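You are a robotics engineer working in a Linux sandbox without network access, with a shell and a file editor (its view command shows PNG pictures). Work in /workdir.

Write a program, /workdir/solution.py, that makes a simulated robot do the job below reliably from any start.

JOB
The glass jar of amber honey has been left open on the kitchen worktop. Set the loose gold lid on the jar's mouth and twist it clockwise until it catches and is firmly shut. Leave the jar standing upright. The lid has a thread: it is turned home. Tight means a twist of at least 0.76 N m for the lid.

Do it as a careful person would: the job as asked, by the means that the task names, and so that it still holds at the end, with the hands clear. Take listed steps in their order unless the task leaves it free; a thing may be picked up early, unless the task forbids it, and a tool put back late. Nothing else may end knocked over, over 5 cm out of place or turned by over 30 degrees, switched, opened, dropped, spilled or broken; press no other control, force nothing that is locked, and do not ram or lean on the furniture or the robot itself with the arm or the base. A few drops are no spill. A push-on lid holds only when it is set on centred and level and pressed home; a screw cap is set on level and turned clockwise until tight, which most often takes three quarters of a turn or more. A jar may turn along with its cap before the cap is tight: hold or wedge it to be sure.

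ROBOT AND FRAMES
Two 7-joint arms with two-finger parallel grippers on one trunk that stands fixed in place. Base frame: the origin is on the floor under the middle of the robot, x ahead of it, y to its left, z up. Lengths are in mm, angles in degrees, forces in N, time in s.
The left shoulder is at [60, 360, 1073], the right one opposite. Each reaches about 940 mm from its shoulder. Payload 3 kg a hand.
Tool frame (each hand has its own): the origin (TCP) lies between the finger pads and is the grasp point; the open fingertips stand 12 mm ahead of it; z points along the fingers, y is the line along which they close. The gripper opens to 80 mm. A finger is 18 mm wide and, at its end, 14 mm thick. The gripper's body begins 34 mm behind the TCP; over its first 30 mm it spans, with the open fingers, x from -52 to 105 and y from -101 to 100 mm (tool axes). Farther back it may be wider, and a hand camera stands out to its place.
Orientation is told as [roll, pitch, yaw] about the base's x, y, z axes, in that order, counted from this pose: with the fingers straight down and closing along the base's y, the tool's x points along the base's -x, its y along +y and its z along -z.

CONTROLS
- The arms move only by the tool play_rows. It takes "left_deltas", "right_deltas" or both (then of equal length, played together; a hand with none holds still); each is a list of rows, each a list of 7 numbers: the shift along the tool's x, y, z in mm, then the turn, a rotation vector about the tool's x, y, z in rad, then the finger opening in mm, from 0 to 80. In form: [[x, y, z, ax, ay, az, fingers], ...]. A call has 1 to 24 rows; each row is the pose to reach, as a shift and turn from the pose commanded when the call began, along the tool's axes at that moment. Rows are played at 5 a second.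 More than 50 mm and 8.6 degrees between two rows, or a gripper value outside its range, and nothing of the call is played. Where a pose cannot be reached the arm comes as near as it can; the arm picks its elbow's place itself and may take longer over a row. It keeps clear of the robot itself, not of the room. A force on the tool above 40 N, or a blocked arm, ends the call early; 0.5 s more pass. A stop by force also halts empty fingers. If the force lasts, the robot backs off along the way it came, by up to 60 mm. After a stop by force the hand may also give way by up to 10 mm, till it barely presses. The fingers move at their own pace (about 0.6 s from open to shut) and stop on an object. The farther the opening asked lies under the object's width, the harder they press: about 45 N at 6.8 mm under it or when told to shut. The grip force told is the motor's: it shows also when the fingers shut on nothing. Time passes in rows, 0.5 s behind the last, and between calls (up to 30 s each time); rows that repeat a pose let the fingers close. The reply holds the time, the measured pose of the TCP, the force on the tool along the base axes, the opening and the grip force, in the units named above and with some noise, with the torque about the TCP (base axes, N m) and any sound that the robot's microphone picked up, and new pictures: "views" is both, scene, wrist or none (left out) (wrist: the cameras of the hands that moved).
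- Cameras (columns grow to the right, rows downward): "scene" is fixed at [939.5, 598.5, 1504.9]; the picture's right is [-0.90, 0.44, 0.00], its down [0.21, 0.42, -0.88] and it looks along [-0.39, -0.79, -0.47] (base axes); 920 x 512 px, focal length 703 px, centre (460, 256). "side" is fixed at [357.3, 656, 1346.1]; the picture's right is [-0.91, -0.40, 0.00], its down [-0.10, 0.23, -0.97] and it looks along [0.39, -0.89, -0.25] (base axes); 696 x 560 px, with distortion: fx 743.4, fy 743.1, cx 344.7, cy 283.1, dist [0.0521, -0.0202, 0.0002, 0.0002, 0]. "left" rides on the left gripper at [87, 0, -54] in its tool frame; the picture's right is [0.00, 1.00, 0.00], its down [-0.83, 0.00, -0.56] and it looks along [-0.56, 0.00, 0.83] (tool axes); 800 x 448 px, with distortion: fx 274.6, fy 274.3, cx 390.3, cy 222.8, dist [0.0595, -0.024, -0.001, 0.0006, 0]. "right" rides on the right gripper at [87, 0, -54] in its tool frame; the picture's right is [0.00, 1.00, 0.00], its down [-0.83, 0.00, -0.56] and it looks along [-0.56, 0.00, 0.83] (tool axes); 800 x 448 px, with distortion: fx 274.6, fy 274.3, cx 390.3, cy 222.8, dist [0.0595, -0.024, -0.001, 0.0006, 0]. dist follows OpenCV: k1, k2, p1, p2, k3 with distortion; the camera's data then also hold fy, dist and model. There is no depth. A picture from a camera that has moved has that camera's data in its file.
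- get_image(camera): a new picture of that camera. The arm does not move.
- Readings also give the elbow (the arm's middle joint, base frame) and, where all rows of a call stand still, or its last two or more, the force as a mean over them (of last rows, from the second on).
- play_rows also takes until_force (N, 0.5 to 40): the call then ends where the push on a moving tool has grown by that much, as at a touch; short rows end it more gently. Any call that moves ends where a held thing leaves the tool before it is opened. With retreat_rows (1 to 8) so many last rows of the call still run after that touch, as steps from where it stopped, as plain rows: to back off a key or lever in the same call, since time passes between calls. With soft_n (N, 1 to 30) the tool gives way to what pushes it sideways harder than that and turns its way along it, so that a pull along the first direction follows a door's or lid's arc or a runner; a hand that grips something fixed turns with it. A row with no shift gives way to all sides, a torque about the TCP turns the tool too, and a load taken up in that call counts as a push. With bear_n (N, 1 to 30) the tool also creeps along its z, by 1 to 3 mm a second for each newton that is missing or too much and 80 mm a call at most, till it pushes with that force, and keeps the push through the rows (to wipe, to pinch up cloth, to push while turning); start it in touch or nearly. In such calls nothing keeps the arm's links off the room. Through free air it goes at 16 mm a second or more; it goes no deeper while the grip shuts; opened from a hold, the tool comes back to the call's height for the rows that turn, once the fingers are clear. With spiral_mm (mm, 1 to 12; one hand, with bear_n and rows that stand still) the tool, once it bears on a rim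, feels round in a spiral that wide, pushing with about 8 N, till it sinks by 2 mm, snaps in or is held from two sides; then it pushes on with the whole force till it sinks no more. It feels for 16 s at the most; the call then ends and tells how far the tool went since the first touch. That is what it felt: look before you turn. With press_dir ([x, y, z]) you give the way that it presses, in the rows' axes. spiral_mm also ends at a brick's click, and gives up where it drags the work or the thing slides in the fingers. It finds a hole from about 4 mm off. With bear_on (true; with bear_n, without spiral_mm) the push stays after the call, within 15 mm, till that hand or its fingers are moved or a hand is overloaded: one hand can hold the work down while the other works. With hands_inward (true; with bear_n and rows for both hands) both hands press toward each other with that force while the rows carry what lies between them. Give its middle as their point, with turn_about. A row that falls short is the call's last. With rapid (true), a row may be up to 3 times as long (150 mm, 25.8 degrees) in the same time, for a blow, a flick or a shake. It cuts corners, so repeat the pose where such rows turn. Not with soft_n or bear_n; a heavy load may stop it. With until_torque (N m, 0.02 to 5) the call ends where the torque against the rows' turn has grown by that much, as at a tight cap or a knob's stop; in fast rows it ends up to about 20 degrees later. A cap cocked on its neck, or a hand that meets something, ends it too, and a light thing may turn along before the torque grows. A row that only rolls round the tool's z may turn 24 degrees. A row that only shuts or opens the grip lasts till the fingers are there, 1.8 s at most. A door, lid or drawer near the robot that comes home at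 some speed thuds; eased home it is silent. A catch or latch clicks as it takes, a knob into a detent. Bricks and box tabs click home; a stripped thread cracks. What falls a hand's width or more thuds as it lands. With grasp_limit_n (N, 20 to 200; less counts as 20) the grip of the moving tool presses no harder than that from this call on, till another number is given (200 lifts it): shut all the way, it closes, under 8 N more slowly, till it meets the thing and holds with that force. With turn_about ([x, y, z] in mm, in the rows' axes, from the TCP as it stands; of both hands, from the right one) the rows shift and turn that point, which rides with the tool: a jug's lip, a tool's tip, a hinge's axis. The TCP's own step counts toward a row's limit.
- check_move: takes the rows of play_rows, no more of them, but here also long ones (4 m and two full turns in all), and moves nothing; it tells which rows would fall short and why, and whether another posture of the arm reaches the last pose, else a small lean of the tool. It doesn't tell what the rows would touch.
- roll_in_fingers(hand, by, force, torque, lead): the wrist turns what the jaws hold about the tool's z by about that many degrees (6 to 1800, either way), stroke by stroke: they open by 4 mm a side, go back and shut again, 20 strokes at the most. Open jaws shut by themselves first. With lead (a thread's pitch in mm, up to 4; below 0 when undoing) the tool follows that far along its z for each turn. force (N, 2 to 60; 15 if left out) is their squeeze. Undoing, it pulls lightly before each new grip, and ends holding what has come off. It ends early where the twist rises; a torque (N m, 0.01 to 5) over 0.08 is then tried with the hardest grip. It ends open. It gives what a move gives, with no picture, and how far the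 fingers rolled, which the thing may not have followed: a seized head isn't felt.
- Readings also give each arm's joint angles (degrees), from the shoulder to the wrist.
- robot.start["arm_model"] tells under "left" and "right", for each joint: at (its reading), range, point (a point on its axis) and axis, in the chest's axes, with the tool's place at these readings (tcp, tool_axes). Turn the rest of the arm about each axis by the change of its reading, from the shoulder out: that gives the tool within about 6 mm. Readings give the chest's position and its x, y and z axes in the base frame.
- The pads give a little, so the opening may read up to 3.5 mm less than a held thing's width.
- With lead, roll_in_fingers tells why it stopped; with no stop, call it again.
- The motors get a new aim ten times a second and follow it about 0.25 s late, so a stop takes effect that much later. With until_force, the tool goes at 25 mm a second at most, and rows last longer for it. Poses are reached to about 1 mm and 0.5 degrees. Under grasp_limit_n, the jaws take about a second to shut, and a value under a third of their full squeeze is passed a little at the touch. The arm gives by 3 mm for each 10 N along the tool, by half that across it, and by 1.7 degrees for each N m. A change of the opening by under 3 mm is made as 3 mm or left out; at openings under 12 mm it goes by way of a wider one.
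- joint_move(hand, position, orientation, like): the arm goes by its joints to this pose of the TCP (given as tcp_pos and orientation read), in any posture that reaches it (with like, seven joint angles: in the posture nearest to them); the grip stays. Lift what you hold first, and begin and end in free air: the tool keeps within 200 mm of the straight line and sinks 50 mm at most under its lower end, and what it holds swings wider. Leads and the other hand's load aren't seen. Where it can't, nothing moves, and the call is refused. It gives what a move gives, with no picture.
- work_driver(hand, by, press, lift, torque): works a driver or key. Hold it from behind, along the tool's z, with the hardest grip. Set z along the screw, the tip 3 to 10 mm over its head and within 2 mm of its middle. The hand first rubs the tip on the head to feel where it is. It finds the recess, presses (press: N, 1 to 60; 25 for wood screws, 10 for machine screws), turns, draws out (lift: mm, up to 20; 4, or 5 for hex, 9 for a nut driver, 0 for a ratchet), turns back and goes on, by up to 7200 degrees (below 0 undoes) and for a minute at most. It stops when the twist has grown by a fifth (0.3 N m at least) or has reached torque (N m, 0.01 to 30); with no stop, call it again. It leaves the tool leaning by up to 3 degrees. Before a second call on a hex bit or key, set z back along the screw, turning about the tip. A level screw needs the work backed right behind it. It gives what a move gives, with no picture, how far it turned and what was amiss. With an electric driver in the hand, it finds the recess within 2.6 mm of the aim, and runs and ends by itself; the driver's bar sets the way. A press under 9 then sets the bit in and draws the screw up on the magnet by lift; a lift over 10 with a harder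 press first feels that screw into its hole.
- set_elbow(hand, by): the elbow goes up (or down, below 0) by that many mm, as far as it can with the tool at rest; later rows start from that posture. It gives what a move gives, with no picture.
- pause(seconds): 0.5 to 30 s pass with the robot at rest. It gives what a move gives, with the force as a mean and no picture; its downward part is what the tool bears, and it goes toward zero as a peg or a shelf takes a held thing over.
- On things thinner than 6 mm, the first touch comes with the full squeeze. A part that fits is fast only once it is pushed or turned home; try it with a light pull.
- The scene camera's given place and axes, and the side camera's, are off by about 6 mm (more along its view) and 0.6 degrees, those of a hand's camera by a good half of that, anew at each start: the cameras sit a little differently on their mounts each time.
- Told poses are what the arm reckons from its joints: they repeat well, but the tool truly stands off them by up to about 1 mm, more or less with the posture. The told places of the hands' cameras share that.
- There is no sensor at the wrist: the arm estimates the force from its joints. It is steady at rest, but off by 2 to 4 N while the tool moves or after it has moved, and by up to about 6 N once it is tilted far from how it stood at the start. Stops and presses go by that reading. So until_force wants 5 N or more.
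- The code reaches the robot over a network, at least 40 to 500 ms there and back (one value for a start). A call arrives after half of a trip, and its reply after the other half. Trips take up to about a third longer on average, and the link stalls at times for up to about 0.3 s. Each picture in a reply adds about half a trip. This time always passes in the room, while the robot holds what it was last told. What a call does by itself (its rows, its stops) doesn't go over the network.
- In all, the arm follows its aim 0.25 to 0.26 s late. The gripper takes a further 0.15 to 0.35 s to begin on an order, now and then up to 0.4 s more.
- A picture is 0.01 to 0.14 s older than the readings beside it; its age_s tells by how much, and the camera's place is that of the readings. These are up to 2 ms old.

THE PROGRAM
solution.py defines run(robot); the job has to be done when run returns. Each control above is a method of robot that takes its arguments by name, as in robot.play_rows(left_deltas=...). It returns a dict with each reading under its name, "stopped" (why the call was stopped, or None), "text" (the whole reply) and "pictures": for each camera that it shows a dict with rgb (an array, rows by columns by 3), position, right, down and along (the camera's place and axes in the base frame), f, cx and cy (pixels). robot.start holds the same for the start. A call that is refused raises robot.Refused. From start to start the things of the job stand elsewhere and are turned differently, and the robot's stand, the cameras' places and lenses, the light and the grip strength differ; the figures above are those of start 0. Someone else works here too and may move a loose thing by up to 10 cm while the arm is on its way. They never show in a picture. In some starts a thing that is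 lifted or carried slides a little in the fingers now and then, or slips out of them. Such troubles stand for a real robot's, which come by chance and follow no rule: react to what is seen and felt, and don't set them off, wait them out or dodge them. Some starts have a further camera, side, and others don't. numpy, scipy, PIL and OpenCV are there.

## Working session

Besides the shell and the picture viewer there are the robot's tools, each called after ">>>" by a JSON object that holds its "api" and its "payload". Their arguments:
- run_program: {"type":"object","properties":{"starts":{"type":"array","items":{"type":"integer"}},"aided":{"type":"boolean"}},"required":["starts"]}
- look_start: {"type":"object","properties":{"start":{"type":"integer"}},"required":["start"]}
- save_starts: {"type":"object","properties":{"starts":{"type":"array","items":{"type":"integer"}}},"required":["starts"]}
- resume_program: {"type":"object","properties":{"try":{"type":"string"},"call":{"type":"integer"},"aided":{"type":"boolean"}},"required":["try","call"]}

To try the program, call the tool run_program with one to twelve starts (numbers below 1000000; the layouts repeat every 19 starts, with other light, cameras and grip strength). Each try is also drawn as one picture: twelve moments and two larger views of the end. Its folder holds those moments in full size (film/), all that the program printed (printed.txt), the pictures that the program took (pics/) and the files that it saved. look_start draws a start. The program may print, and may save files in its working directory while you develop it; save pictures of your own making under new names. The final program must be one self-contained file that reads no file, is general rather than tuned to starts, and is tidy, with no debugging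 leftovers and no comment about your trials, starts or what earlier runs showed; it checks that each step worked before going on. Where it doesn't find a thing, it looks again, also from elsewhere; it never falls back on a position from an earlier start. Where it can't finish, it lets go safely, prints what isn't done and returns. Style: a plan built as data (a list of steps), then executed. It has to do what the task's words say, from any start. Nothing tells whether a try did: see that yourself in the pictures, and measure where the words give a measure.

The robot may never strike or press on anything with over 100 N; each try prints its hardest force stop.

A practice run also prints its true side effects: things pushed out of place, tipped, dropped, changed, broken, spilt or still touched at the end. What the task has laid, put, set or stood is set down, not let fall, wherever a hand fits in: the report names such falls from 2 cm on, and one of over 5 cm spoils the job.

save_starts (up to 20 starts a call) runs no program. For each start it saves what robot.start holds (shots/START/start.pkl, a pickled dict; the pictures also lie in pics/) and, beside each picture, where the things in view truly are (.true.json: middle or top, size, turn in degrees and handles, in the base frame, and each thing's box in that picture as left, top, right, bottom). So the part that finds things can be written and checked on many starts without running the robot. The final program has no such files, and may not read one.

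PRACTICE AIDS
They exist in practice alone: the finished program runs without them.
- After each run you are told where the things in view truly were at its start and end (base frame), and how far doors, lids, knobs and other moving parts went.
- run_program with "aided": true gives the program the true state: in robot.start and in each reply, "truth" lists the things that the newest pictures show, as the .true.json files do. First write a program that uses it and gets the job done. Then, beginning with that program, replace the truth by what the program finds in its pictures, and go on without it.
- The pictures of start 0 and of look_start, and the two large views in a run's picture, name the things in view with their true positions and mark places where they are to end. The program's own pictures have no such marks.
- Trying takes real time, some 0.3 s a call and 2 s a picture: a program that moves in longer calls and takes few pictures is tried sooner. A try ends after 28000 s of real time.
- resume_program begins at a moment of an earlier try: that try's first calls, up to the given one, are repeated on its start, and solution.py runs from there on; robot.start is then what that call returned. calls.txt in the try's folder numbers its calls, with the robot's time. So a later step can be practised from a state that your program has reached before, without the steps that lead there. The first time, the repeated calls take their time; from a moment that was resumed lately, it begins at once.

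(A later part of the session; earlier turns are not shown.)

```bash
cd /workdir/dev; cat p_head.py p_view.py p_fit.py
```

```text
"""Screw the loose gold lid onto the honey jar.

The hand cameras survey the worktop and find the jar and the lid by their outlines. The jar is brought to a
free place that both hands reach. The right hand holds its body and watches its mouth, while the left hand
sets the lid on and turns it home, stroke by stroke, until the twist read at both wrists says that it is tight.

Lengths are in mm and angles in degrees. A thing's place is its foot, the middle of its underside.
"""
import contextlib
import itertools
from collections import Counter, namedtuple

import cv2
import numpy as np
from scipy import ndimage
from scipy.spatial.transform import Rotation

UP = np.array([0.0, 0.0, 1.0])
FINGERS_DOWN = np.diag([-1.0, 1.0, -1.0])
SIDE, OTHER = {"left": 1, "right": -1}, {"left": "right", "right": "left"}
OPEN, AJAR, SHUT = 80.0, 72.0, 0.0
LEVEL, UPRIGHT, FREE = np.eye(6)[:2], np.eye(6)[:3], np.eye(6)[:5]      # the shifts and turns that a fit may make

RIM_HEIGHT = 96.0           # of the jar's mouth over its foot
LID_HEIGHT = 14.0
SEAT_DEPTH = 7.5            # how far the lid sinks over the mouth before its thread takes
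SEAT = (RIM_HEIGHT - SEAT_DEPTH) * UP
TIGHT = 0.76                # N m
TWIST_SURE, TWIST_AIM = TIGHT + 0.22, TIGHT + 0.4   # the arms read a twist only roughly
NECK_GRIP, BODY_GRIP, LID_GRIP = 53.0, 68.5, 58.5   # widths that the fingers read
STAND_OFF = 80.0            # how far back from a grip a hand stops to look
TWIST_TILT = 22.0           # keeps the twisting hand off the holding hand's camera
STROKE = (45.0, -25.0)      # yaws of the twisting hand against the holding hand


class Setback(Exception):
    """A step did not work out."""


def check(condition, complaint):
    if not condition:
        raise Setback(complaint)


def unit(vectors):
    return vectors / np.linalg.norm(vectors, axis=-1, keepdims=True)


def turn(vector):
    """Rotation matrix of a rotation vector (rad)."""
    return cv2.Rodrigues(np.asarray(vector, float))[0]


def attitude(pose):
    """Tool axes of poses (x, y, z, yaw, tilt, roll).

    At yaw 0 the camera is on the robot's side of the hand; a tilt above 0 lowers the camera; at roll 0 the
    fingers close along a level line.
    """
    angles = pose[..., [3, 5, 4]].reshape(-1, 3) * [1, 1, -1]
    return Rotation.from_euler("ZXY", angles, degrees=True).as_matrix().reshape(*pose.shape[:-1], 3, 3) @ FINGERS_DOWN


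def pose_at(place, yaw, tilt, roll=0.0):
    return np.array([*place, yaw, tilt, roll], float)


def shifted(pose, shift):
    moved = pose.copy()
    moved[..., :3] += shift
    return moved


def backed(pose, distance):
    """The pose that lies this far back along the fingers."""
    return shifted(pose, -distance * attitude(pose)[..., 2])


def through(start, waypoints, step=40.0, angle=7.0):
    """Evenly spaced poses along straight lines from just after start through the waypoints."""
    path = []
    for a, b in zip([start, *waypoints], waypoints):
        count = max(1, np.linalg.norm((b - a)[:3]) / step, np.linalg.norm((b - a)[3:]) / angle)
        path += list(np.linspace(a, b, int(np.ceil(count)) + 1)[1:])
    return path


class View:
    """A hand camera's picture, with its mount's error (shift, turn; camera axes) taken out."""

    def __init__(self, hand, picture, mount):
        self.hand, self.picture = hand, picture
        self.told = np.array([picture[k] for k in ("right", "down", "along")], float).T
        self.matrix = np.array([[picture["f"], 0, picture["cx"]],
                                [0, picture.get("fy", picture["f"]), picture["cy"]], [0, 0, 1.0]])
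        self.dist = np.array(picture.get("dist", np.zeros(5)), float)
        self.log = np.log(picture["rgb"].astype(np.float32) + 6)
        self.set_mount(mount)

    def set_mount(self, mount):
        self.place = self.picture["position"] + self.told @ mount[:3]
        self.axes = self.told @ turn(np.radians(mount[3:]))

    def set_white(self, white):
        """Maps of how gold, amber, warm and dark each pixel is; `white` is the worktop's colour."""
        soft = cv2.GaussianBlur(self.log, (0, 0), 0.6) - white
        red, yellow = soft[..., 0] - soft[..., 1], soft[..., 1] - soft[..., 2]
        gold = yellow - 1.5 * np.maximum(red - 0.35, 0) + 3 * np.minimum(red + 0.05, 0)
        self.tint = {"gold": np.clip(gold, 0, 0.8), "amber": np.clip(red - 0.3 * yellow, 0, 0.5),
                     "warm": np.clip(red + yellow, 0, 0.6), "dark": -0.6 * soft.mean(2)}

    def pixel_size(self, point):
        """The width of a pixel at a point, in mm."""
        return np.linalg.norm(point - self.place) / self.matrix[0, 0]

    def project(self, points):
        """Pixels of points; -1 for those outside the picture."""
        local = (points - self.place) @ self.axes
        depth = np.maximum(local[..., 2], 1e-3)
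        x, y = np.clip(local[..., 0] / depth, -9, 9), np.clip(local[..., 1] / depth, -9, 9)
        k1, k2, p1, p2, k3 = self.dist
        r2 = x * x + y * y
        gain = 1 + r2 * (k1 + r2 * (k2 + r2 * k3))
        u = self.matrix[0, 0] * (x * gain + 2 * p1 * x * y + p2 * (r2 + 2 * x * x)) + self.matrix[0, 2]
        v = self.matrix[1, 1] * (y * gain + p1 * (r2 + 2 * y * y) + 2 * p2 * x * y) + self.matrix[1, 2]
        rows, columns = self.log.shape[:2]
        inside = (local[..., 2] > 5) & (r2 < 2.6) & (u > 1) & (u < columns - 2) & (v > 1) & (v < rows - 2)
        return np.where(inside[..., None], np.stack([u, v], -1), -1).astype(np.float32)


def sample(image, pixels):
    return cv2.remap(image, pixels, None, cv2.INTER_LINEAR, borderMode=cv2.BORDER_CONSTANT)


CELL = 2.0
MAP_X, MAP_Y = np.arange(340, 1260, CELL), np.arange(-460, 460, CELL)


def plane(z, every=1):
    x, y = np.meshgrid(MAP_X[::every], MAP_Y[::every], indexing="ij")
    return np.stack([x, y, np.full_like(x, z)], -1)


def grain(view, z):
    """The fine pattern that a view shows on the level plane at z, as a map; 0 where unseen."""
    pixels = view.project(plane(z))
    grey = sample(view.log.mean(2), pixels)
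    band = cv2.GaussianBlur(grey, (0, 0), 0.8) - cv2.GaussianBlur(grey, (0, 0), 2.2)
    band /= np.sqrt(cv2.GaussianBlur(band * band, (0, 0), 2.0) + 1e-5)
    return band * ndimage.minimum_filter(pixels[..., 0] >= 0, 5)


def same_spots(first, second, reach, half=11, pitch=24):
    """Places (x, y) in two grain maps that show the same spot."""
    found, edge = [], half + reach
    for i, j in itertools.product(*(range(edge, n - edge, pitch) for n in first.shape)):
        patch = first[i - half:i + half + 1, j - half:j + half + 1]
        if not patch.all() or not second[i, j]:
            continue
        score = cv2.matchTemplate(second[i - edge:i + edge + 1, j - edge:j + edge + 1], patch, cv2.TM_CCOEFF_NORMED)
        a, b = np.unravel_index(score.argmax(), score.shape)
        if score[a, b] < 0.6 or min(a, b) == 0 or max(a, b) == 2 * reach or (score > 0.7 * score[a, b]).sum() > 12:
            continue
        fine = [0.5 * (s[0] - s[2]) / (s[0] - 2 * s[1] + s[2]) for s in (score[a - 1:a + 2, b], score[a, b - 1:b + 2])]
        here = np.array([MAP_X[i], MAP_Y[j]])
        found.append([here, here + CELL * (np.array([a, b]) + fine - reach)])
    return np.array(found).reshape(-1, 2, 2)


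def rough_height(first, second):
    """Height of the level surface on which two views agree most."""
    heights = np.arange(780.0, 1050.0, 15.0)
    counts = [len(same_spots(grain(first, z), grain(second, z), 6, pitch=36)) for z in heights]
    return heights[np.argmax(ndimage.gaussian_filter1d(np.array(counts, float), 0.7))]


def calibrate(views, z):
    """The worktop's height and the cameras' mount errors that make the views agree on its pattern.

    Unknowns: the height, six numbers for each mount, and six more for each view's own small error.
    """
    spread = np.r_[50.0, np.tile([3, 3, 3, 0.4, 0.4, 0.4], 2), np.tile([0.5, 0.5, 0.5, 0.06, 0.06, 0.06], len(views))]
    columns = [np.r_[0, 1 + 6 * (view.hand == "right") + np.arange(6), 13 + 6 * k + np.arange(6)]
               for k, view in enumerate(views)]
    guess = np.zeros(len(spread))

    def landing(k, rays, own):
        """Where rays of view k meet the worktop, for the unknowns `own` of that view."""
        views[k].set_mount(own[1:7] + own[7:])
        rays = rays @ views[k].axes.T
        return (views[k].place[:2] + rays[:, :2] * (z + own[0] - views[k].place[2]) / rays[:, 2:]).ravel()

    for reach in (10, 3):
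        height = z + guess[0]
        maps = [grain(view, height) for view in views]
        pairs = []
        for pair in itertools.combinations(range(len(views)), 2):
            spots = same_spots(maps[pair[0]], maps[pair[1]], reach)
            spots = np.concatenate([spots, np.full((len(spots), 2, 1), height)], 2)
            pairs.append([(k, (spots[:, n] - views[k].place) @ views[k].axes) for n, k in enumerate(pair)])
        for _ in range(4):
            normal, pull = np.diag(spread ** -2), -guess / spread ** 2
            for pair in pairs:
                gap, slope = 0, np.zeros((2 * len(pair[0][1]), len(guess)))
                for sign, (k, rays) in zip((1, -1), pair):
                    own = guess[columns[k]]
                    here = landing(k, rays, own)
                    gap = gap + sign * here
                    slope[:, columns[k]] += sign * np.array([landing(k, rays, own + d) - here
                                                             for d in 0.01 * np.eye(13)]).T / 0.01
                weight = 1 / (1 + (gap / 1.5) ** 2)
                normal, pull = normal + slope.T @ (slope * weight[:, None]), pull - slope.T @ (gap * weight)
            guess = guess + np.linalg.solve(normal, pull)
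        for k, view in enumerate(views):
            view.set_mount(guess[columns[k]][1:7] + guess[columns[k]][7:])
    return z + guess[0], {"left": guess[1:7], "right": guess[7:13]}


def bare_worktop(views, z):
    """For each view, the map cells where it sees the worktop itself, as another view from well apart does."""
    maps = [grain(view, z) for view in views]
    seen = [np.zeros(m.shape, bool) for m in maps]
    for i, j in itertools.combinations(range(len(views)), 2):
        if np.linalg.norm(views[i].place - views[j].place) > 150:
            agree = cv2.GaussianBlur(maps[i] * maps[j], (0, 0), 4.0) > 0.45
            agree = ndimage.binary_opening(agree, np.ones((3, 3)), iterations=3)
            seen[i] |= agree
            seen[j] |= agree
    return seen


def first_broad(marks, bare, breadth):
    """The mark of the first row of a map from which on the worktop is seen to be this broad."""
    broad = ndimage.minimum_filter1d(bare.sum(1), 31, origin=-15) * CELL > breadth
    check(broad.any(), "the worktop is not in sight")
    return marks[np.argmax(broad)]


# A part is the hull of some circles (radius, height over the thing's foot) and the tint in which it stands out.
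# Its outline counts where it faces down by less than `dip`, and may be blurred over `blur` mm.
Part = namedtuple("Part", "rings tint dip blur", defaults=[1.0, 2.0])
# A shape is seen where at least the share `enough` of its parts' outlines lies on clear edges.
Shape = namedtuple("Shape", "name parts enough")

HONEY, LID_FACE = [(34.5, 55.0), (33.0, 59.0)], [(29.7, 12.0), (28.0, LID_HEIGHT)]
RIM = Shape("jar's mouth", [Part([(27.0, 94.5), (26.4, 95.6), (25.4, RIM_HEIGHT)], "dark", 0.15, 0.5)], 0.58)
JAR = Shape("jar", [Part(HONEY, "warm"), Part([(31.0, 0.0), (34.5, 6.0), *HONEY], "warm"), *RIM.parts], 0.35)
LID = Shape("lid", [Part([(29.7, 0.0), *LID_FACE], "gold"), Part(LID_FACE, "gold")], 0.6)

Sighting = namedtuple("Sighting", "foot axis share")


def outline(view, part, foot, axes=np.eye(3), count=120):
    """Points on a part's silhouette, and the directions that lead out of it across the line of sight."""
    angle = np.linspace(0, 2 * np.pi, 72, endpoint=False)
    points = foot + np.concatenate([np.c_[r * np.cos(angle), r * np.sin(angle), np.full(72, h)]
                                    for r, h in part.rings]) @ axes.T
    sight = unit(points.mean(0) - view.place)
    across = np.linalg.svd(sight[None])[2][1:]
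    flat = (points - view.place) @ across.T / ((points - view.place) @ sight)[:, None]
    corners = cv2.convexHull((1e3 * flat).astype(np.float32), returnPoints=False).ravel()
    corners = np.r_[corners, corners[0]]
    run = np.r_[0, np.cumsum(np.linalg.norm(np.diff(flat[corners], axis=0), axis=1))]
    marks = np.linspace(0, run[-1], count, endpoint=False)
    edge = np.stack([np.interp(marks, run, points[corners, k]) for k in range(3)], 1)
    out = unit(np.cross(np.roll(edge, -1, 0) - np.roll(edge, 1, 0), edge - view.place))
    out *= np.sign(np.sum(out * (edge - edge.mean(0))))
    counts = out[:, 2] > -part.dip
    return edge[None, counts], out[counts]


def contrast(view, part, edge, out, gap):
    """How much more of the part's tint lies just inside these edge points than just outside."""
    inner, outer = view.project(edge - gap * out), view.project(edge + gap * out)
    tint = view.tint[part.tint]
    return np.clip(sample(tint, inner) - sample(tint, outer), -0.3, 0.3) * (inner[..., 0] >= 0) * (outer[..., 0] >= 0)


def share_seen(views, shape, foot, axes):
    """The share of a shape's outline that lies on clear edges, in the better half of the views."""
    shares = [np.mean([np.mean(contrast(view, part, *outline(view, part, foot, axes),
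                                        max(part.blur, 1.6 * view.pixel_size(foot))) > 0.15) for part in shape.parts])
              for view in views]
    return np.mean(sorted(shares)[len(views) // 2:])


def fit(views, shape, foot, moves, span):
    """Fit a shape's outline within `span` of a place. `moves` lists the shifts and turns that it may make."""
    axes = np.eye(3)
    pairs = list(itertools.product(views, shape.parts))
    for stride, count in ((span / 6, 6), (span / 24, 4)):
        steps = range(-count, count + 1)
        shifts = stride * np.array(list(itertools.product(steps, steps, steps if moves is FREE else [0])))
        total = 0
        for view, part in pairs:
            edge, out = outline(view, part, foot)
            total += contrast(view, part, edge + shifts[:, None], out, max(stride, 2 * view.pixel_size(foot))).sum(1)
        foot = foot + shifts[np.argmax(total)]
    for reach in (3.0, 2.0, 1.2, 0.8, 0.8):
        slopes, offsets, weights = [], [], []
        for view, part in pairs:
            edge, out = outline(view, part, foot, axes)
            pixel = view.pixel_size(foot)
            along = np.linspace(-1, 1, 41) * max(reach, 3 * pixel)
            profile = contrast(view, part, edge + along[:, None, None] * out, out, 1.5 * pixel)
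            profile = ndimage.gaussian_filter(profile, (3.0, 0.6), mode=("nearest", "wrap"))
            best = profile.argmax(0)
            offsets.append(along[best])
            weights.append(np.clip(profile.max(0) / 0.08 - 0.4, 0, 1) * (best > 0) * (best < 40)
                           / (1 + (2 * along[best] / along[-1]) ** 2) ** 2)
            slopes.append(np.c_[out, np.cross(edge[0] - foot, out)] @ moves.T)
        slope, offset, weight = map(np.concatenate, (slopes, offsets, weights))
        step = np.linalg.solve(slope.T @ (slope * weight[:, None]) + 0.05 * np.eye(len(moves)),
                               slope.T @ (offset * weight)) @ moves
        foot, axes = foot + step[:3], turn(step[3:]) @ axes
    return Sighting(foot, axes[:, 2], share_seen(views, shape, foot, axes))


def search(views, shape, tint, z, region, perches=()):
    """The foot of a thing of this shape and tint that stands on the map cells `region` or on one of the perches."""
    height = shape.parts[0].rings[-1][1] - 3
    cells = plane(z + height, 2)
    votes = sum(sample(view.tint[tint], view.project(cells)) for view in views) / len(views)
    votes = cv2.GaussianBlur(votes, (0, 0), 4) * region[::2, ::2]
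    peaks = np.argwhere((votes == ndimage.maximum_filter(votes, 11)) & (votes > 0.04))
    sightings = [fit(views, shape, cells[i, j] - height * UP, LEVEL, 36)
                 for i, j in sorted(peaks, key=lambda peak: -votes[tuple(peak)])[:5]]
    sightings += [fit(views, shape, perch, FREE, 15) for perch in perches]
    note(None, 'find', None, shape, max(sightings, key=lambda sighting: sighting.share, default=None))  #dbg
    check(any(sighting.share > shape.enough for sighting in sightings), f"the {shape.name} is not to be seen")
    return max(sightings, key=lambda sighting: sighting.share).foot
```

```bash
cd /workdir/dev; cat p_room.py p_plan.py p_robot.py p_trace.py
```

```text
# The open hand and its wrist as balls: x, y, z in the tool's axes, and radius.
HAND_BALLS = np.array([(0, side * y, z, r) for side in (-1, 1)
                       for y, z, r in [(47, 2, 12), (58, -18, 14), (40, -58, 25), (80, -58, 25), (40, -88, 25),
                                       (80, -88, 25), (55, -140, 35)]]
                      + [(0, 0, -58, 25), (-36, 0, -62, 22), (93, 0, -66, 21), (50, 0, -88, 25), (0, 0, -135, 50),
                         (0, 0, -207, 62)], float)
WRIST_BACK, WRIST_OFFSET, ARM_LENGTH = 207.0, 88.0, 717.0
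VOXEL = 4 * CELL


def balls_and_reach(hand, poses):
    """Balls that cover a hand and its forearm's end in these poses, and how much reach the arm has to spare."""
    axes = attitude(poses)
    fingers = axes[..., 2]
    wrist = poses[..., :3] - WRIST_BACK * fingers
    shoulder = np.array([60.0, 360.0 * SIDE[hand], 1073.0])
    inward = unit(np.cross(fingers, np.cross(shoulder - wrist, fingers)))
    forearm = wrist + WRIST_OFFSET * inward
    centres = np.concatenate([poses[..., None, :3] + HAND_BALLS[:, :3] @ np.swapaxes(axes, -1, -2),
                              forearm[..., None, :]], -2)
    radii = np.broadcast_to(np.r_[HAND_BALLS[:, 3], 62][:, None], (*centres.shape[:-1], 1))
    return np.concatenate([centres, radii], -1), ARM_LENGTH - np.linalg.norm(forearm - shoulder, axis=-1)


class Worktop:
    """The worktop's height, its front edge and its colour, and the room that the things on it leave free."""

    def __init__(self, views, z):
        seen = bare_worktop(views, z)
        bare = np.sum(seen, 0) >= 3
        self.z, self.edge = z, first_broad(MAP_X, bare, 150) + 7
        end = first_broad(MAP_Y, np.sum(seen, 0).T >= 4, 180)
        self.area = (MAP_X[:, None] > self.edge) & (MAP_Y > end) & ndimage.binary_dilation(bare, iterations=25)
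        # The work stays near the robot's middle, and leaves the holding arm room where a wall ends the worktop.
        self.work_y = max(end + 335, -70.0)
        self.white = {}
        for hand in SIDE:
            colours = np.concatenate([sample(view.log, view.project(plane(z)))[cells]
                                      for view, cells in zip(views, seen) if view.hand == hand])
            self.white[hand] = np.median(colours - colours.mean(1, keepdims=True), 0)

        # Space is solid unless the worktop was seen through it, or it lies well away from any thing's foot.
        self.voxels = np.stack(np.meshgrid(MAP_X[::4], MAP_Y[::4], z + np.arange(4, 500, VOXEL), indexing="ij"), -1)
        feet = ~bare & (MAP_X[:, None] > self.edge + 60) & (MAP_Y > end + 40)
        near = ndimage.distance_transform_edt(~ndimage.binary_opening(feet, iterations=4)) * CELL < 40
        self.solid = near[::4, ::4, None] & (self.voxels[..., 2] < z + 250)
        for view, cells in zip(views, seen):
            rays = self.voxels[self.solid] - view.place
            ends = view.place[:2] + rays[:, :2] * (z - view.place[2]) / np.minimum(rays[:, 2:], -1)
            ends = (ends - [MAP_X[0], MAP_Y[0]]) / CELL
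            self.solid[self.solid] = ~ndimage.map_coordinates(cells, ends.T, order=0)
        self.distance, self.margin = None, 0.0

    def leave_out(self, feet):
        """Take the things of the job out of the map: they move, and are reckoned with one by one."""
        for foot in feet:
            self.solid[np.linalg.norm(self.voxels[:, :, 0, :2] - foot[:2], axis=-1) < 50] = False
        pieces, _ = ndimage.label(self.solid)
        self.solid &= np.isin(pieces, pieces[..., :6])
        # Wall cupboards hang over the back of a worktop.
        cupboard = (self.voxels[..., 0] > self.edge + 230) & (self.voxels[..., 2] > self.z + 480)
        self.distance = ndimage.distance_transform_edt(~(self.solid | cupboard)) * VOXEL

    def clearance(self, points):
        cells = np.moveaxis(points - self.voxels[0, 0, 0], -1, 0) / VOXEL
        return ndimage.map_coordinates(self.distance, cells, order=1, mode="nearest") - self.margin

    def room(self, hand, poses, others):
        """For each pose, the least of its clearances, also from the balls `others`, and of its spare reach."""
        balls, reach = balls_and_reach(hand, poses)
        apart = np.linalg.norm(balls[..., None, :3] - others[:, :3], axis=-1) - others[:, 3]
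        free = np.minimum(self.clearance(balls[..., :3]), apart.min(-1, initial=np.inf)) - balls[..., 3]
        aloft = (balls[..., 2] - balls[..., 3]).min(-1) > self.z
        return np.where(aloft, np.minimum(free.min(-1), reach - self.margin), -np.inf)

    def parked(self, hand):
        return pose_at([self.edge, 250 * SIDE[hand], self.z + 270], -25 * SIDE[hand], 20)

    def way_in(self, hand, grips):
        """Waypoints from the parked pose to each of the grips; the last but one is the pose for looking."""
        look = backed(grips, STAND_OFF)
        above = shifted(look, np.maximum(self.z + 200 - look[..., 2:3], 0) * UP)
        gate = above.copy()
        gate[..., :3] = self.parked(hand)[:3]
        gate[..., 1] = SIDE[hand] * np.clip(SIDE[hand] * above[..., 1], 100, 250)
        return [gate, above, look, grips]

    def room_along(self, hand, waypoints, others):
        waypoints = np.broadcast_arrays(*waypoints)
        return np.min([self.room(hand, np.linspace(a, b, 4), others) for a, b in zip(waypoints, waypoints[1:])], (0, 1))


# Things as balls: x, y, z from the foot, and radius.
JAR_BALLS = np.array([(0, 0, 25, 40), (0, 0, 55, 40), (0, 0, 85, 33)], float)
LID_BALLS = np.array([(0, 0, -12, 38)], float)
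NOTHING = np.zeros((0, 4))
MARGINS = (10.0, 3.0)       # kept from other things: a wide one where that can be had
NECK_FLOOR, LID_FLOOR = RIM_HEIGHT - 13, 3.0        # how near to a thing's foot the fingertips come
CARRY = 18.0 * UP           # low, but the jar cannot drag while its neck is still between the fingers
YAWS = {hand: -side * np.arange(-60, 181, 15) for hand, side in SIDE.items()}

Carry = namedtuple("Carry", "hand grip route")
Layout = namedtuple("Layout", "lid_carry jar_carry hold pick")
Turnover = namedtuple("Turnover", "giver pick offer taker take put")


def standing(balls, foot):
    return balls + np.r_[foot, 0]


def top_grips(foot, floor, yaws, tilts):
    """Grips from above on a round thing, with the fingertips' lowest corner `floor` over its foot."""
    angles = np.array(list(itertools.product(yaws, tilts, [0])), float)
    tilt = np.radians(angles[:, 1:2])
    return np.c_[foot + (floor + 12 * np.cos(tilt) + 9 * np.abs(np.sin(tilt))) * UP, angles]


def side_grip(foot, yaw):
    """The grip that holds the jar's body from the side, with the camera up."""
    return backed(pose_at(foot + 50 * UP, yaw, -82), 5)


def from_side(pose):
    return pose[4] < -60


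def twist_grip(foot, yaw):
    """The grip on the lid as it sits on the jar."""
    return top_grips(foot, NECK_FLOOR, [yaw], [TWIST_TILT])[0]


def perch_grip(lid, yaw):
    """The grip on the lid as it lies loose on the jar."""
    return top_grips(lid, LID_FLOOR, [yaw + 25], [TWIST_TILT])[0]


def way_across(pick, jar, hold):
    """Waypoints that take a picked lid up, beside the jar, away from the holding hand, and over the mouth."""
    lifted = shifted(pick, (RIM_HEIGHT + 12) * UP)
    over = lifted.copy()
    over[..., :2], over[..., 3] = jar[:2], hold[3] + 25
    return [lifted, shifted(over, 60 * attitude(hold)[:, 2] * [1, 1, 0]), over]


def lid_pick(top, lid, jar, hold):
    """The left hand's best grip on the lying lid while the right hand holds the jar, and the room it has."""
    grips = top_grips(lid, LID_FLOOR, YAWS["left"], (TWIST_TILT, 30))
    others = np.r_[standing(JAR_BALLS, jar), balls_and_reach("right", hold)[0]]
    room = top.room_along("left", top.way_in("left", grips) + way_across(grips, jar, hold)[:2], others)
    best = np.argmax(np.minimum(room, 20) - 0.5 * grips[:, 4] - 0.03 * np.abs(grips[:, 3] - hold[3] - 25))
    return grips[best], room[best]


def free_grips(top, hand, grips, way, others):
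    """Cost, hand and grip for each of the grips whose way is free, also of the balls `others` and the idle hand."""
    room = top.room_along(hand, way, np.r_[others, balls_and_reach(OTHER[hand], top.parked(OTHER[hand]))[0]])
    return [(0.008 * grip[4] ** 2 + 0.05 * abs(grip[3]) - min(free, 30), hand, grip)
            for grip, free in zip(grips, room) if free > 0]


def cheapest(count, choices):
    """The best of some choices that each begin with their cost."""
    return [choice[1:] for choice in sorted(choices, key=lambda choice: choice[0])[:count]]


def carries(top, foot, floor, spot, other, balls):
    """Ways to take a thing to a spot, low over the worktop and round the thing `other` with its balls."""
    aside = unit(np.cross(spot - foot, UP))
    for swerve in (0, 40, -40, 80, -80, 120, -120):
        route = [CARRY, (spot - foot) / 2 + swerve * aside + CARRY, spot - foot + CARRY]
        feet = foot + np.concatenate([np.linspace(a, b, 12) for a, b in zip(route, route[1:])])
        gaps = np.minimum(np.linalg.norm(feet - other, axis=1) - 65, top.clearance(feet + floor / 2 * UP) - 35)
        if gaps.min() >= min(15, gaps[0] - 1) and feet[:, 0].min() >= min(top.edge + 50, foot[0]):
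            break
    else:
        return []
    choices = []
    for hand in SIDE:
        grips = top_grips(foot, floor, YAWS[hand], range(-40, 61, 10))
        way = top.way_in(hand, grips) + [shifted(grips, shift) for shift in route]
        way += top.way_in(hand, shifted(grips, spot - foot))[::-1]
        choices += free_grips(top, hand, grips, way, standing(balls, other))
    return [Carry(hand, grip, route) for hand, grip in cheapest(3, choices)]


def jar_layouts(top, jar, lid, lid_carry):
    """Places for the jar where both hands can work on it, best first, each with the grips that it takes."""
    spots = [jar] if jar[1] > top.work_y - 40 else []
    spots += [np.array([top.edge + x, top.work_y + y, top.z]) for x in (70, 100, 130) for y in range(-30, 211, 30)]
    choices = []
    for spot, yaw in itertools.product(spots, (-105, -95, -85, -75)):
        hold = side_grip(spot, yaw)
        room = min(top.room_along("right", top.way_in("right", hold), standing(LID_BALLS, lid)),
                   top.room_along("left", [twist_grip(spot, yaw + angle) for angle in STROKE], NOTHING),
                   np.linalg.norm(spot - lid) - 90)
        if room > 0:
            pick, pick_room = lid_pick(top, lid, spot, hold)
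            trouble = 0.2 * abs(yaw + 90) + 0.2 * max(0, top.work_y - spot[1])
            trouble += 0 if spot is jar else 12 + 0.02 * np.linalg.norm(spot - jar)
            if pick_room > 0:
                choices.append((trouble - min(room, pick_room, 20), spot, hold, pick))
    for spot, hold, pick in cheapest(12, choices):
        for carry in [None] if spot is jar else carries(top, jar, NECK_FLOOR, spot, lid, LID_BALLS):
            yield Layout(lid_carry, carry, hold, pick)


def lid_spots(top):
    """Places at the left front, where the left hand can pick the lid up well."""
    return [np.array([top.edge + x, y, top.z]) for x in (80, 130) for y in (120, 60, 180)]


def layouts(top, jar, lid):
    """Ways to lay out the work: first with the lid where it lies, then with it brought to the left front."""
    yield from jar_layouts(top, jar, lid, None)
    for spot in lid_spots(top):
        for carry in carries(top, lid, LID_FLOOR, spot, jar, JAR_BALLS)[:2]:
            yield from jar_layouts(top, jar, spot, carry)


def turnovers(top, jar, lid):
    """Ways to turn the lid over: one hand picks it and holds it out on edge, the other takes it from the far side."""
    middle, others = np.array([top.edge + 80, 0, top.z + 230]), standing(JAR_BALLS, jar)
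    choices = []
    for hand in SIDE:
        picks = top_grips(lid, LID_FLOOR, YAWS[hand], (0, 10, 20, 30))
        gates, aboves, looks, _ = top.way_in(hand, picks)
        offers = pose_at(middle, 90 * SIDE[hand], -90, 45) + picks * [0, 0, 0, 0, 1, 0]
        choices += free_grips(top, hand, picks, [gates, aboves, looks, picks, aboves, offers], others)
    for giver, pick in cheapest(6, choices):
        taker = OTHER[giver]
        offer = pose_at(middle, 90 * SIDE[giver], pick[4] - 90, 45)
        take = backed(pose_at(middle, 90 * SIDE[taker], -90, 45), pick[2] - top.z + 1)
        puts = np.concatenate([top_grips(spot, LID_FLOOR, YAWS[taker], [0]) for spot in lid_spots(top)
                               if np.linalg.norm(spot - jar) > 100 and top.clearance(spot[None] + 10 * UP) > 35])
        way = [backed(take, STAND_OFF), *top.way_in(taker, puts)[1:]]
        for _, put in cheapest(2, free_grips(top, taker, puts, way, others)):
            yield Turnover(giver, pick, offer, taker, take, put)


class Hands:
    """Both arms, with their latest readings."""

    def __init__(self, robot):
        self.robot, self.state = robot, dict(robot.start)
        self.opening = {hand: OPEN for hand in SIDE}

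    def read(self, hand, name):
        return np.array(self.state[f"{hand}_{name}"], float)

    def orientation(self, hand):
        return Rotation.from_euler("xyz", self.read(hand, "orientation"), degrees=True)

    def axes(self, hand):
        return self.orientation(hand).as_matrix() @ FINGERS_DOWN

    def pose(self, hand):
        yaw, roll, pitch = self.orientation(hand).as_euler("ZXY", degrees=True)
        lowest = -180 - 45 * SIDE[hand]
        return pose_at(self.read(hand, "tcp_pos"), (yaw - lowest) % 360 + lowest, -pitch, roll)

    def rows(self, hand, path):
        place, axes = self.read(hand, "tcp_pos"), self.axes(hand)
        return [np.r_[(pose[:3] - place) @ axes, Rotation.from_matrix(axes.T @ attitude(pose)).as_rotvec(),
                      self.opening[hand]].tolist() for pose in path]

    def reaches(self, hand, waypoints):
        rows = self.rows(hand, through(self.pose(hand), waypoints, 1000, 60))
        return "every row is in reach" in self.robot.check_move(**{hand + "_deltas": rows})["text"]

    def play(self, paths, **options):
        """Play a path for one hand or for each. Returns why it was stopped, or None."""
        count = max(map(len, paths.values()))
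        for first in range(0, count, 24):
            marks = range(first, min(first + 24, count))
            rows = {hand + "_deltas": self.rows(hand, [path[min(k, len(path) - 1)] for k in marks])
                    for hand, path in paths.items()}
            self.state.update(self.robot.play_rows(**rows, views="none", **options))
            trace(self, paths, options)  #dbg
            if self.state["stopped"]:
                break
        return self.state["stopped"]

    def travel(self, step=40.0, **waypoints):
        """Move through free air."""
        for ways in (waypoints, {hand: way[-1:] for hand, way in waypoints.items()}):
            stop = self.play({hand: through(self.pose(hand), way, step) + [way[-1]] for hand, way in ways.items()})
            check(not stop, f"the move was stopped: {stop}")
            miss = max(np.abs(self.pose(hand) - way[-1]).max() for hand, way in ways.items())
            if not 6 < miss < 30:
                break
        check(miss <= 6, "a hand fell short of its goal")

    def tuck_elbow(self, hand):
        """An elbow creeps outward from move to move: bring it back in line, with the hand where it is."""
        joints = self.read(hand, "joint angles")
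        if joints[2] > 8:
            with contextlib.suppress(self.robot.Refused):
                self.state.update(self.robot.joint_move(
                    hand=hand, position=self.state[hand + "_tcp_pos"], orientation=self.state[hand + "_orientation"],
                    like=(joints + joints[2] * np.array([1, 0, -1, 0, 0, 0, 0])).tolist()))
                trace(self, {hand: [self.pose(hand)]}, {})  #dbg

    def feel(self, hand, goal, force):
        """Move gently toward a pose. Returns why it was stopped, as at a touch, or None."""
        return self.play({hand: through(self.pose(hand), [goal], 4.0)}, until_force=force)

    def press(self, hand, path, force, **options):
        """Play a path while pressing down. Returns why it was stopped, or None."""
        return self.play({hand: path}, bear_n=force, press_dir=(-UP @ self.axes(hand)).tolist(), **options)

    def set_fingers(self, hand, opening):
        """Open or shut the fingers. Returns the width at which they came to rest."""
        self.opening[hand] = opening
        self.play({hand: [self.pose(hand)]})
        return self.read(hand, "gripper_width")

    def holds(self, hand):
        return self.opening[hand] == SHUT and self.read(hand, "gripper_width") > 45

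    def twist(self, rest=0.0):
        """The twist about the vertical between the two hands, but for an offset of the readings."""
        if rest:
            self.state.update(self.robot.pause(seconds=rest))
        return (self.read("left", "ft_torque")[2] - self.read("right", "ft_torque")[2]) / 2

    def picture(self, hand):
        return self.robot.get_image(camera=hand)["pictures"][hand]


import pickle
np.set_printoptions(precision=1, suppress=True, linewidth=220)
TRUTH, LOG, NOTES = {}, open('trace.txt', 'w'), []
def log(*a): print(*a, file=LOG, flush=True)
class Spy:
    def __init__(s, robot): s.robot, s.start, s.Refused = robot, robot.start, robot.Refused; s.see(robot.start)
    def see(s, rep):
        for t in rep.get('truth', []):
            if t['name'] == 'honey jar': TRUTH['jar'] = t
            if t['name'] == 'lid' and 'size' in t and 50 < max(t['size'][:2]) < 70: TRUTH['lid'] = t
        rest = [l for l in rep.get('text', '').split('\n') if l and not l.startswith(('time_s', 'left_', 'right_', 'chest', 'head pan', 'every row', 'stopped in')) and 'joints allow a turn' not in l and 'taken' not in l and 'so far' not in l]
        if rest and rep is not s.start: log('   TEXT', str(rest)[:400])
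        return rep
    def __getattr__(s, name): return lambda **k: s.see(getattr(s.robot, name)(**k))
def trace(self, paths, options):
    s = self.state
    for h, p in paths.items():
        log(f"  {s['time_s']:6.1f} {h:5} {self.pose(h)} err {self.pose(h) - p[-1]} F {self.read(h, 'contact_force')} Tz {s['left_ft_torque'][2]} {s['right_ft_torque'][2]} w {s[h + '_gripper_width']} {s[h + '_finger_force']} E {np.round(self.read(h, 'elbow')).astype(int)} J {np.round(self.read(h, 'joint angles')).astype(int)} {(s['stopped'] or '')[:90]}")
def note(job, tag, view, shape, seen, *more):
    name = 'lid' if shape is LID else 'jar'; t = TRUTH.get(name); err = None
    if seen is None: return log('  SEE', tag, name, 'nothing')
    if t: err = seen.foot - np.r_[t['centre'][:2], t['foot_top_z'][0]]
    rel = seen.foot - job.jar if job and job.jar is not None else ''
    log('  SEE', tag, shape.name[:5], seen.foot, 'sure', round(float(seen.share), 2), 'err', err, 'tilt', t and t.get('tilt'), 'yaw', t and t.get('yaw'), 'jaryaw', TRUTH.get('jar', {}).get('yaw'), 'axis', np.degrees(seen.axis[:2]), 'rel', rel, *[np.round(m, 2) for m in more])
    if view is not None:
        NOTES.append(dict(tag=tag, name=name, shape=shape.name, hand=view.hand, picture={**view.picture, 'rgb': cv2.imencode('.png', view.picture['rgb'])[1]}, mount=job.mounts[view.hand], white=job.top.white[view.hand], foot=seen.foot, axis=seen.axis, sure=seen.share, truth=dict(TRUTH), jar=job.jar, z=job.top.z, left=job.hands.pose('left')))
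        pickle.dump(NOTES, open('notes.pkl', 'wb'))
```

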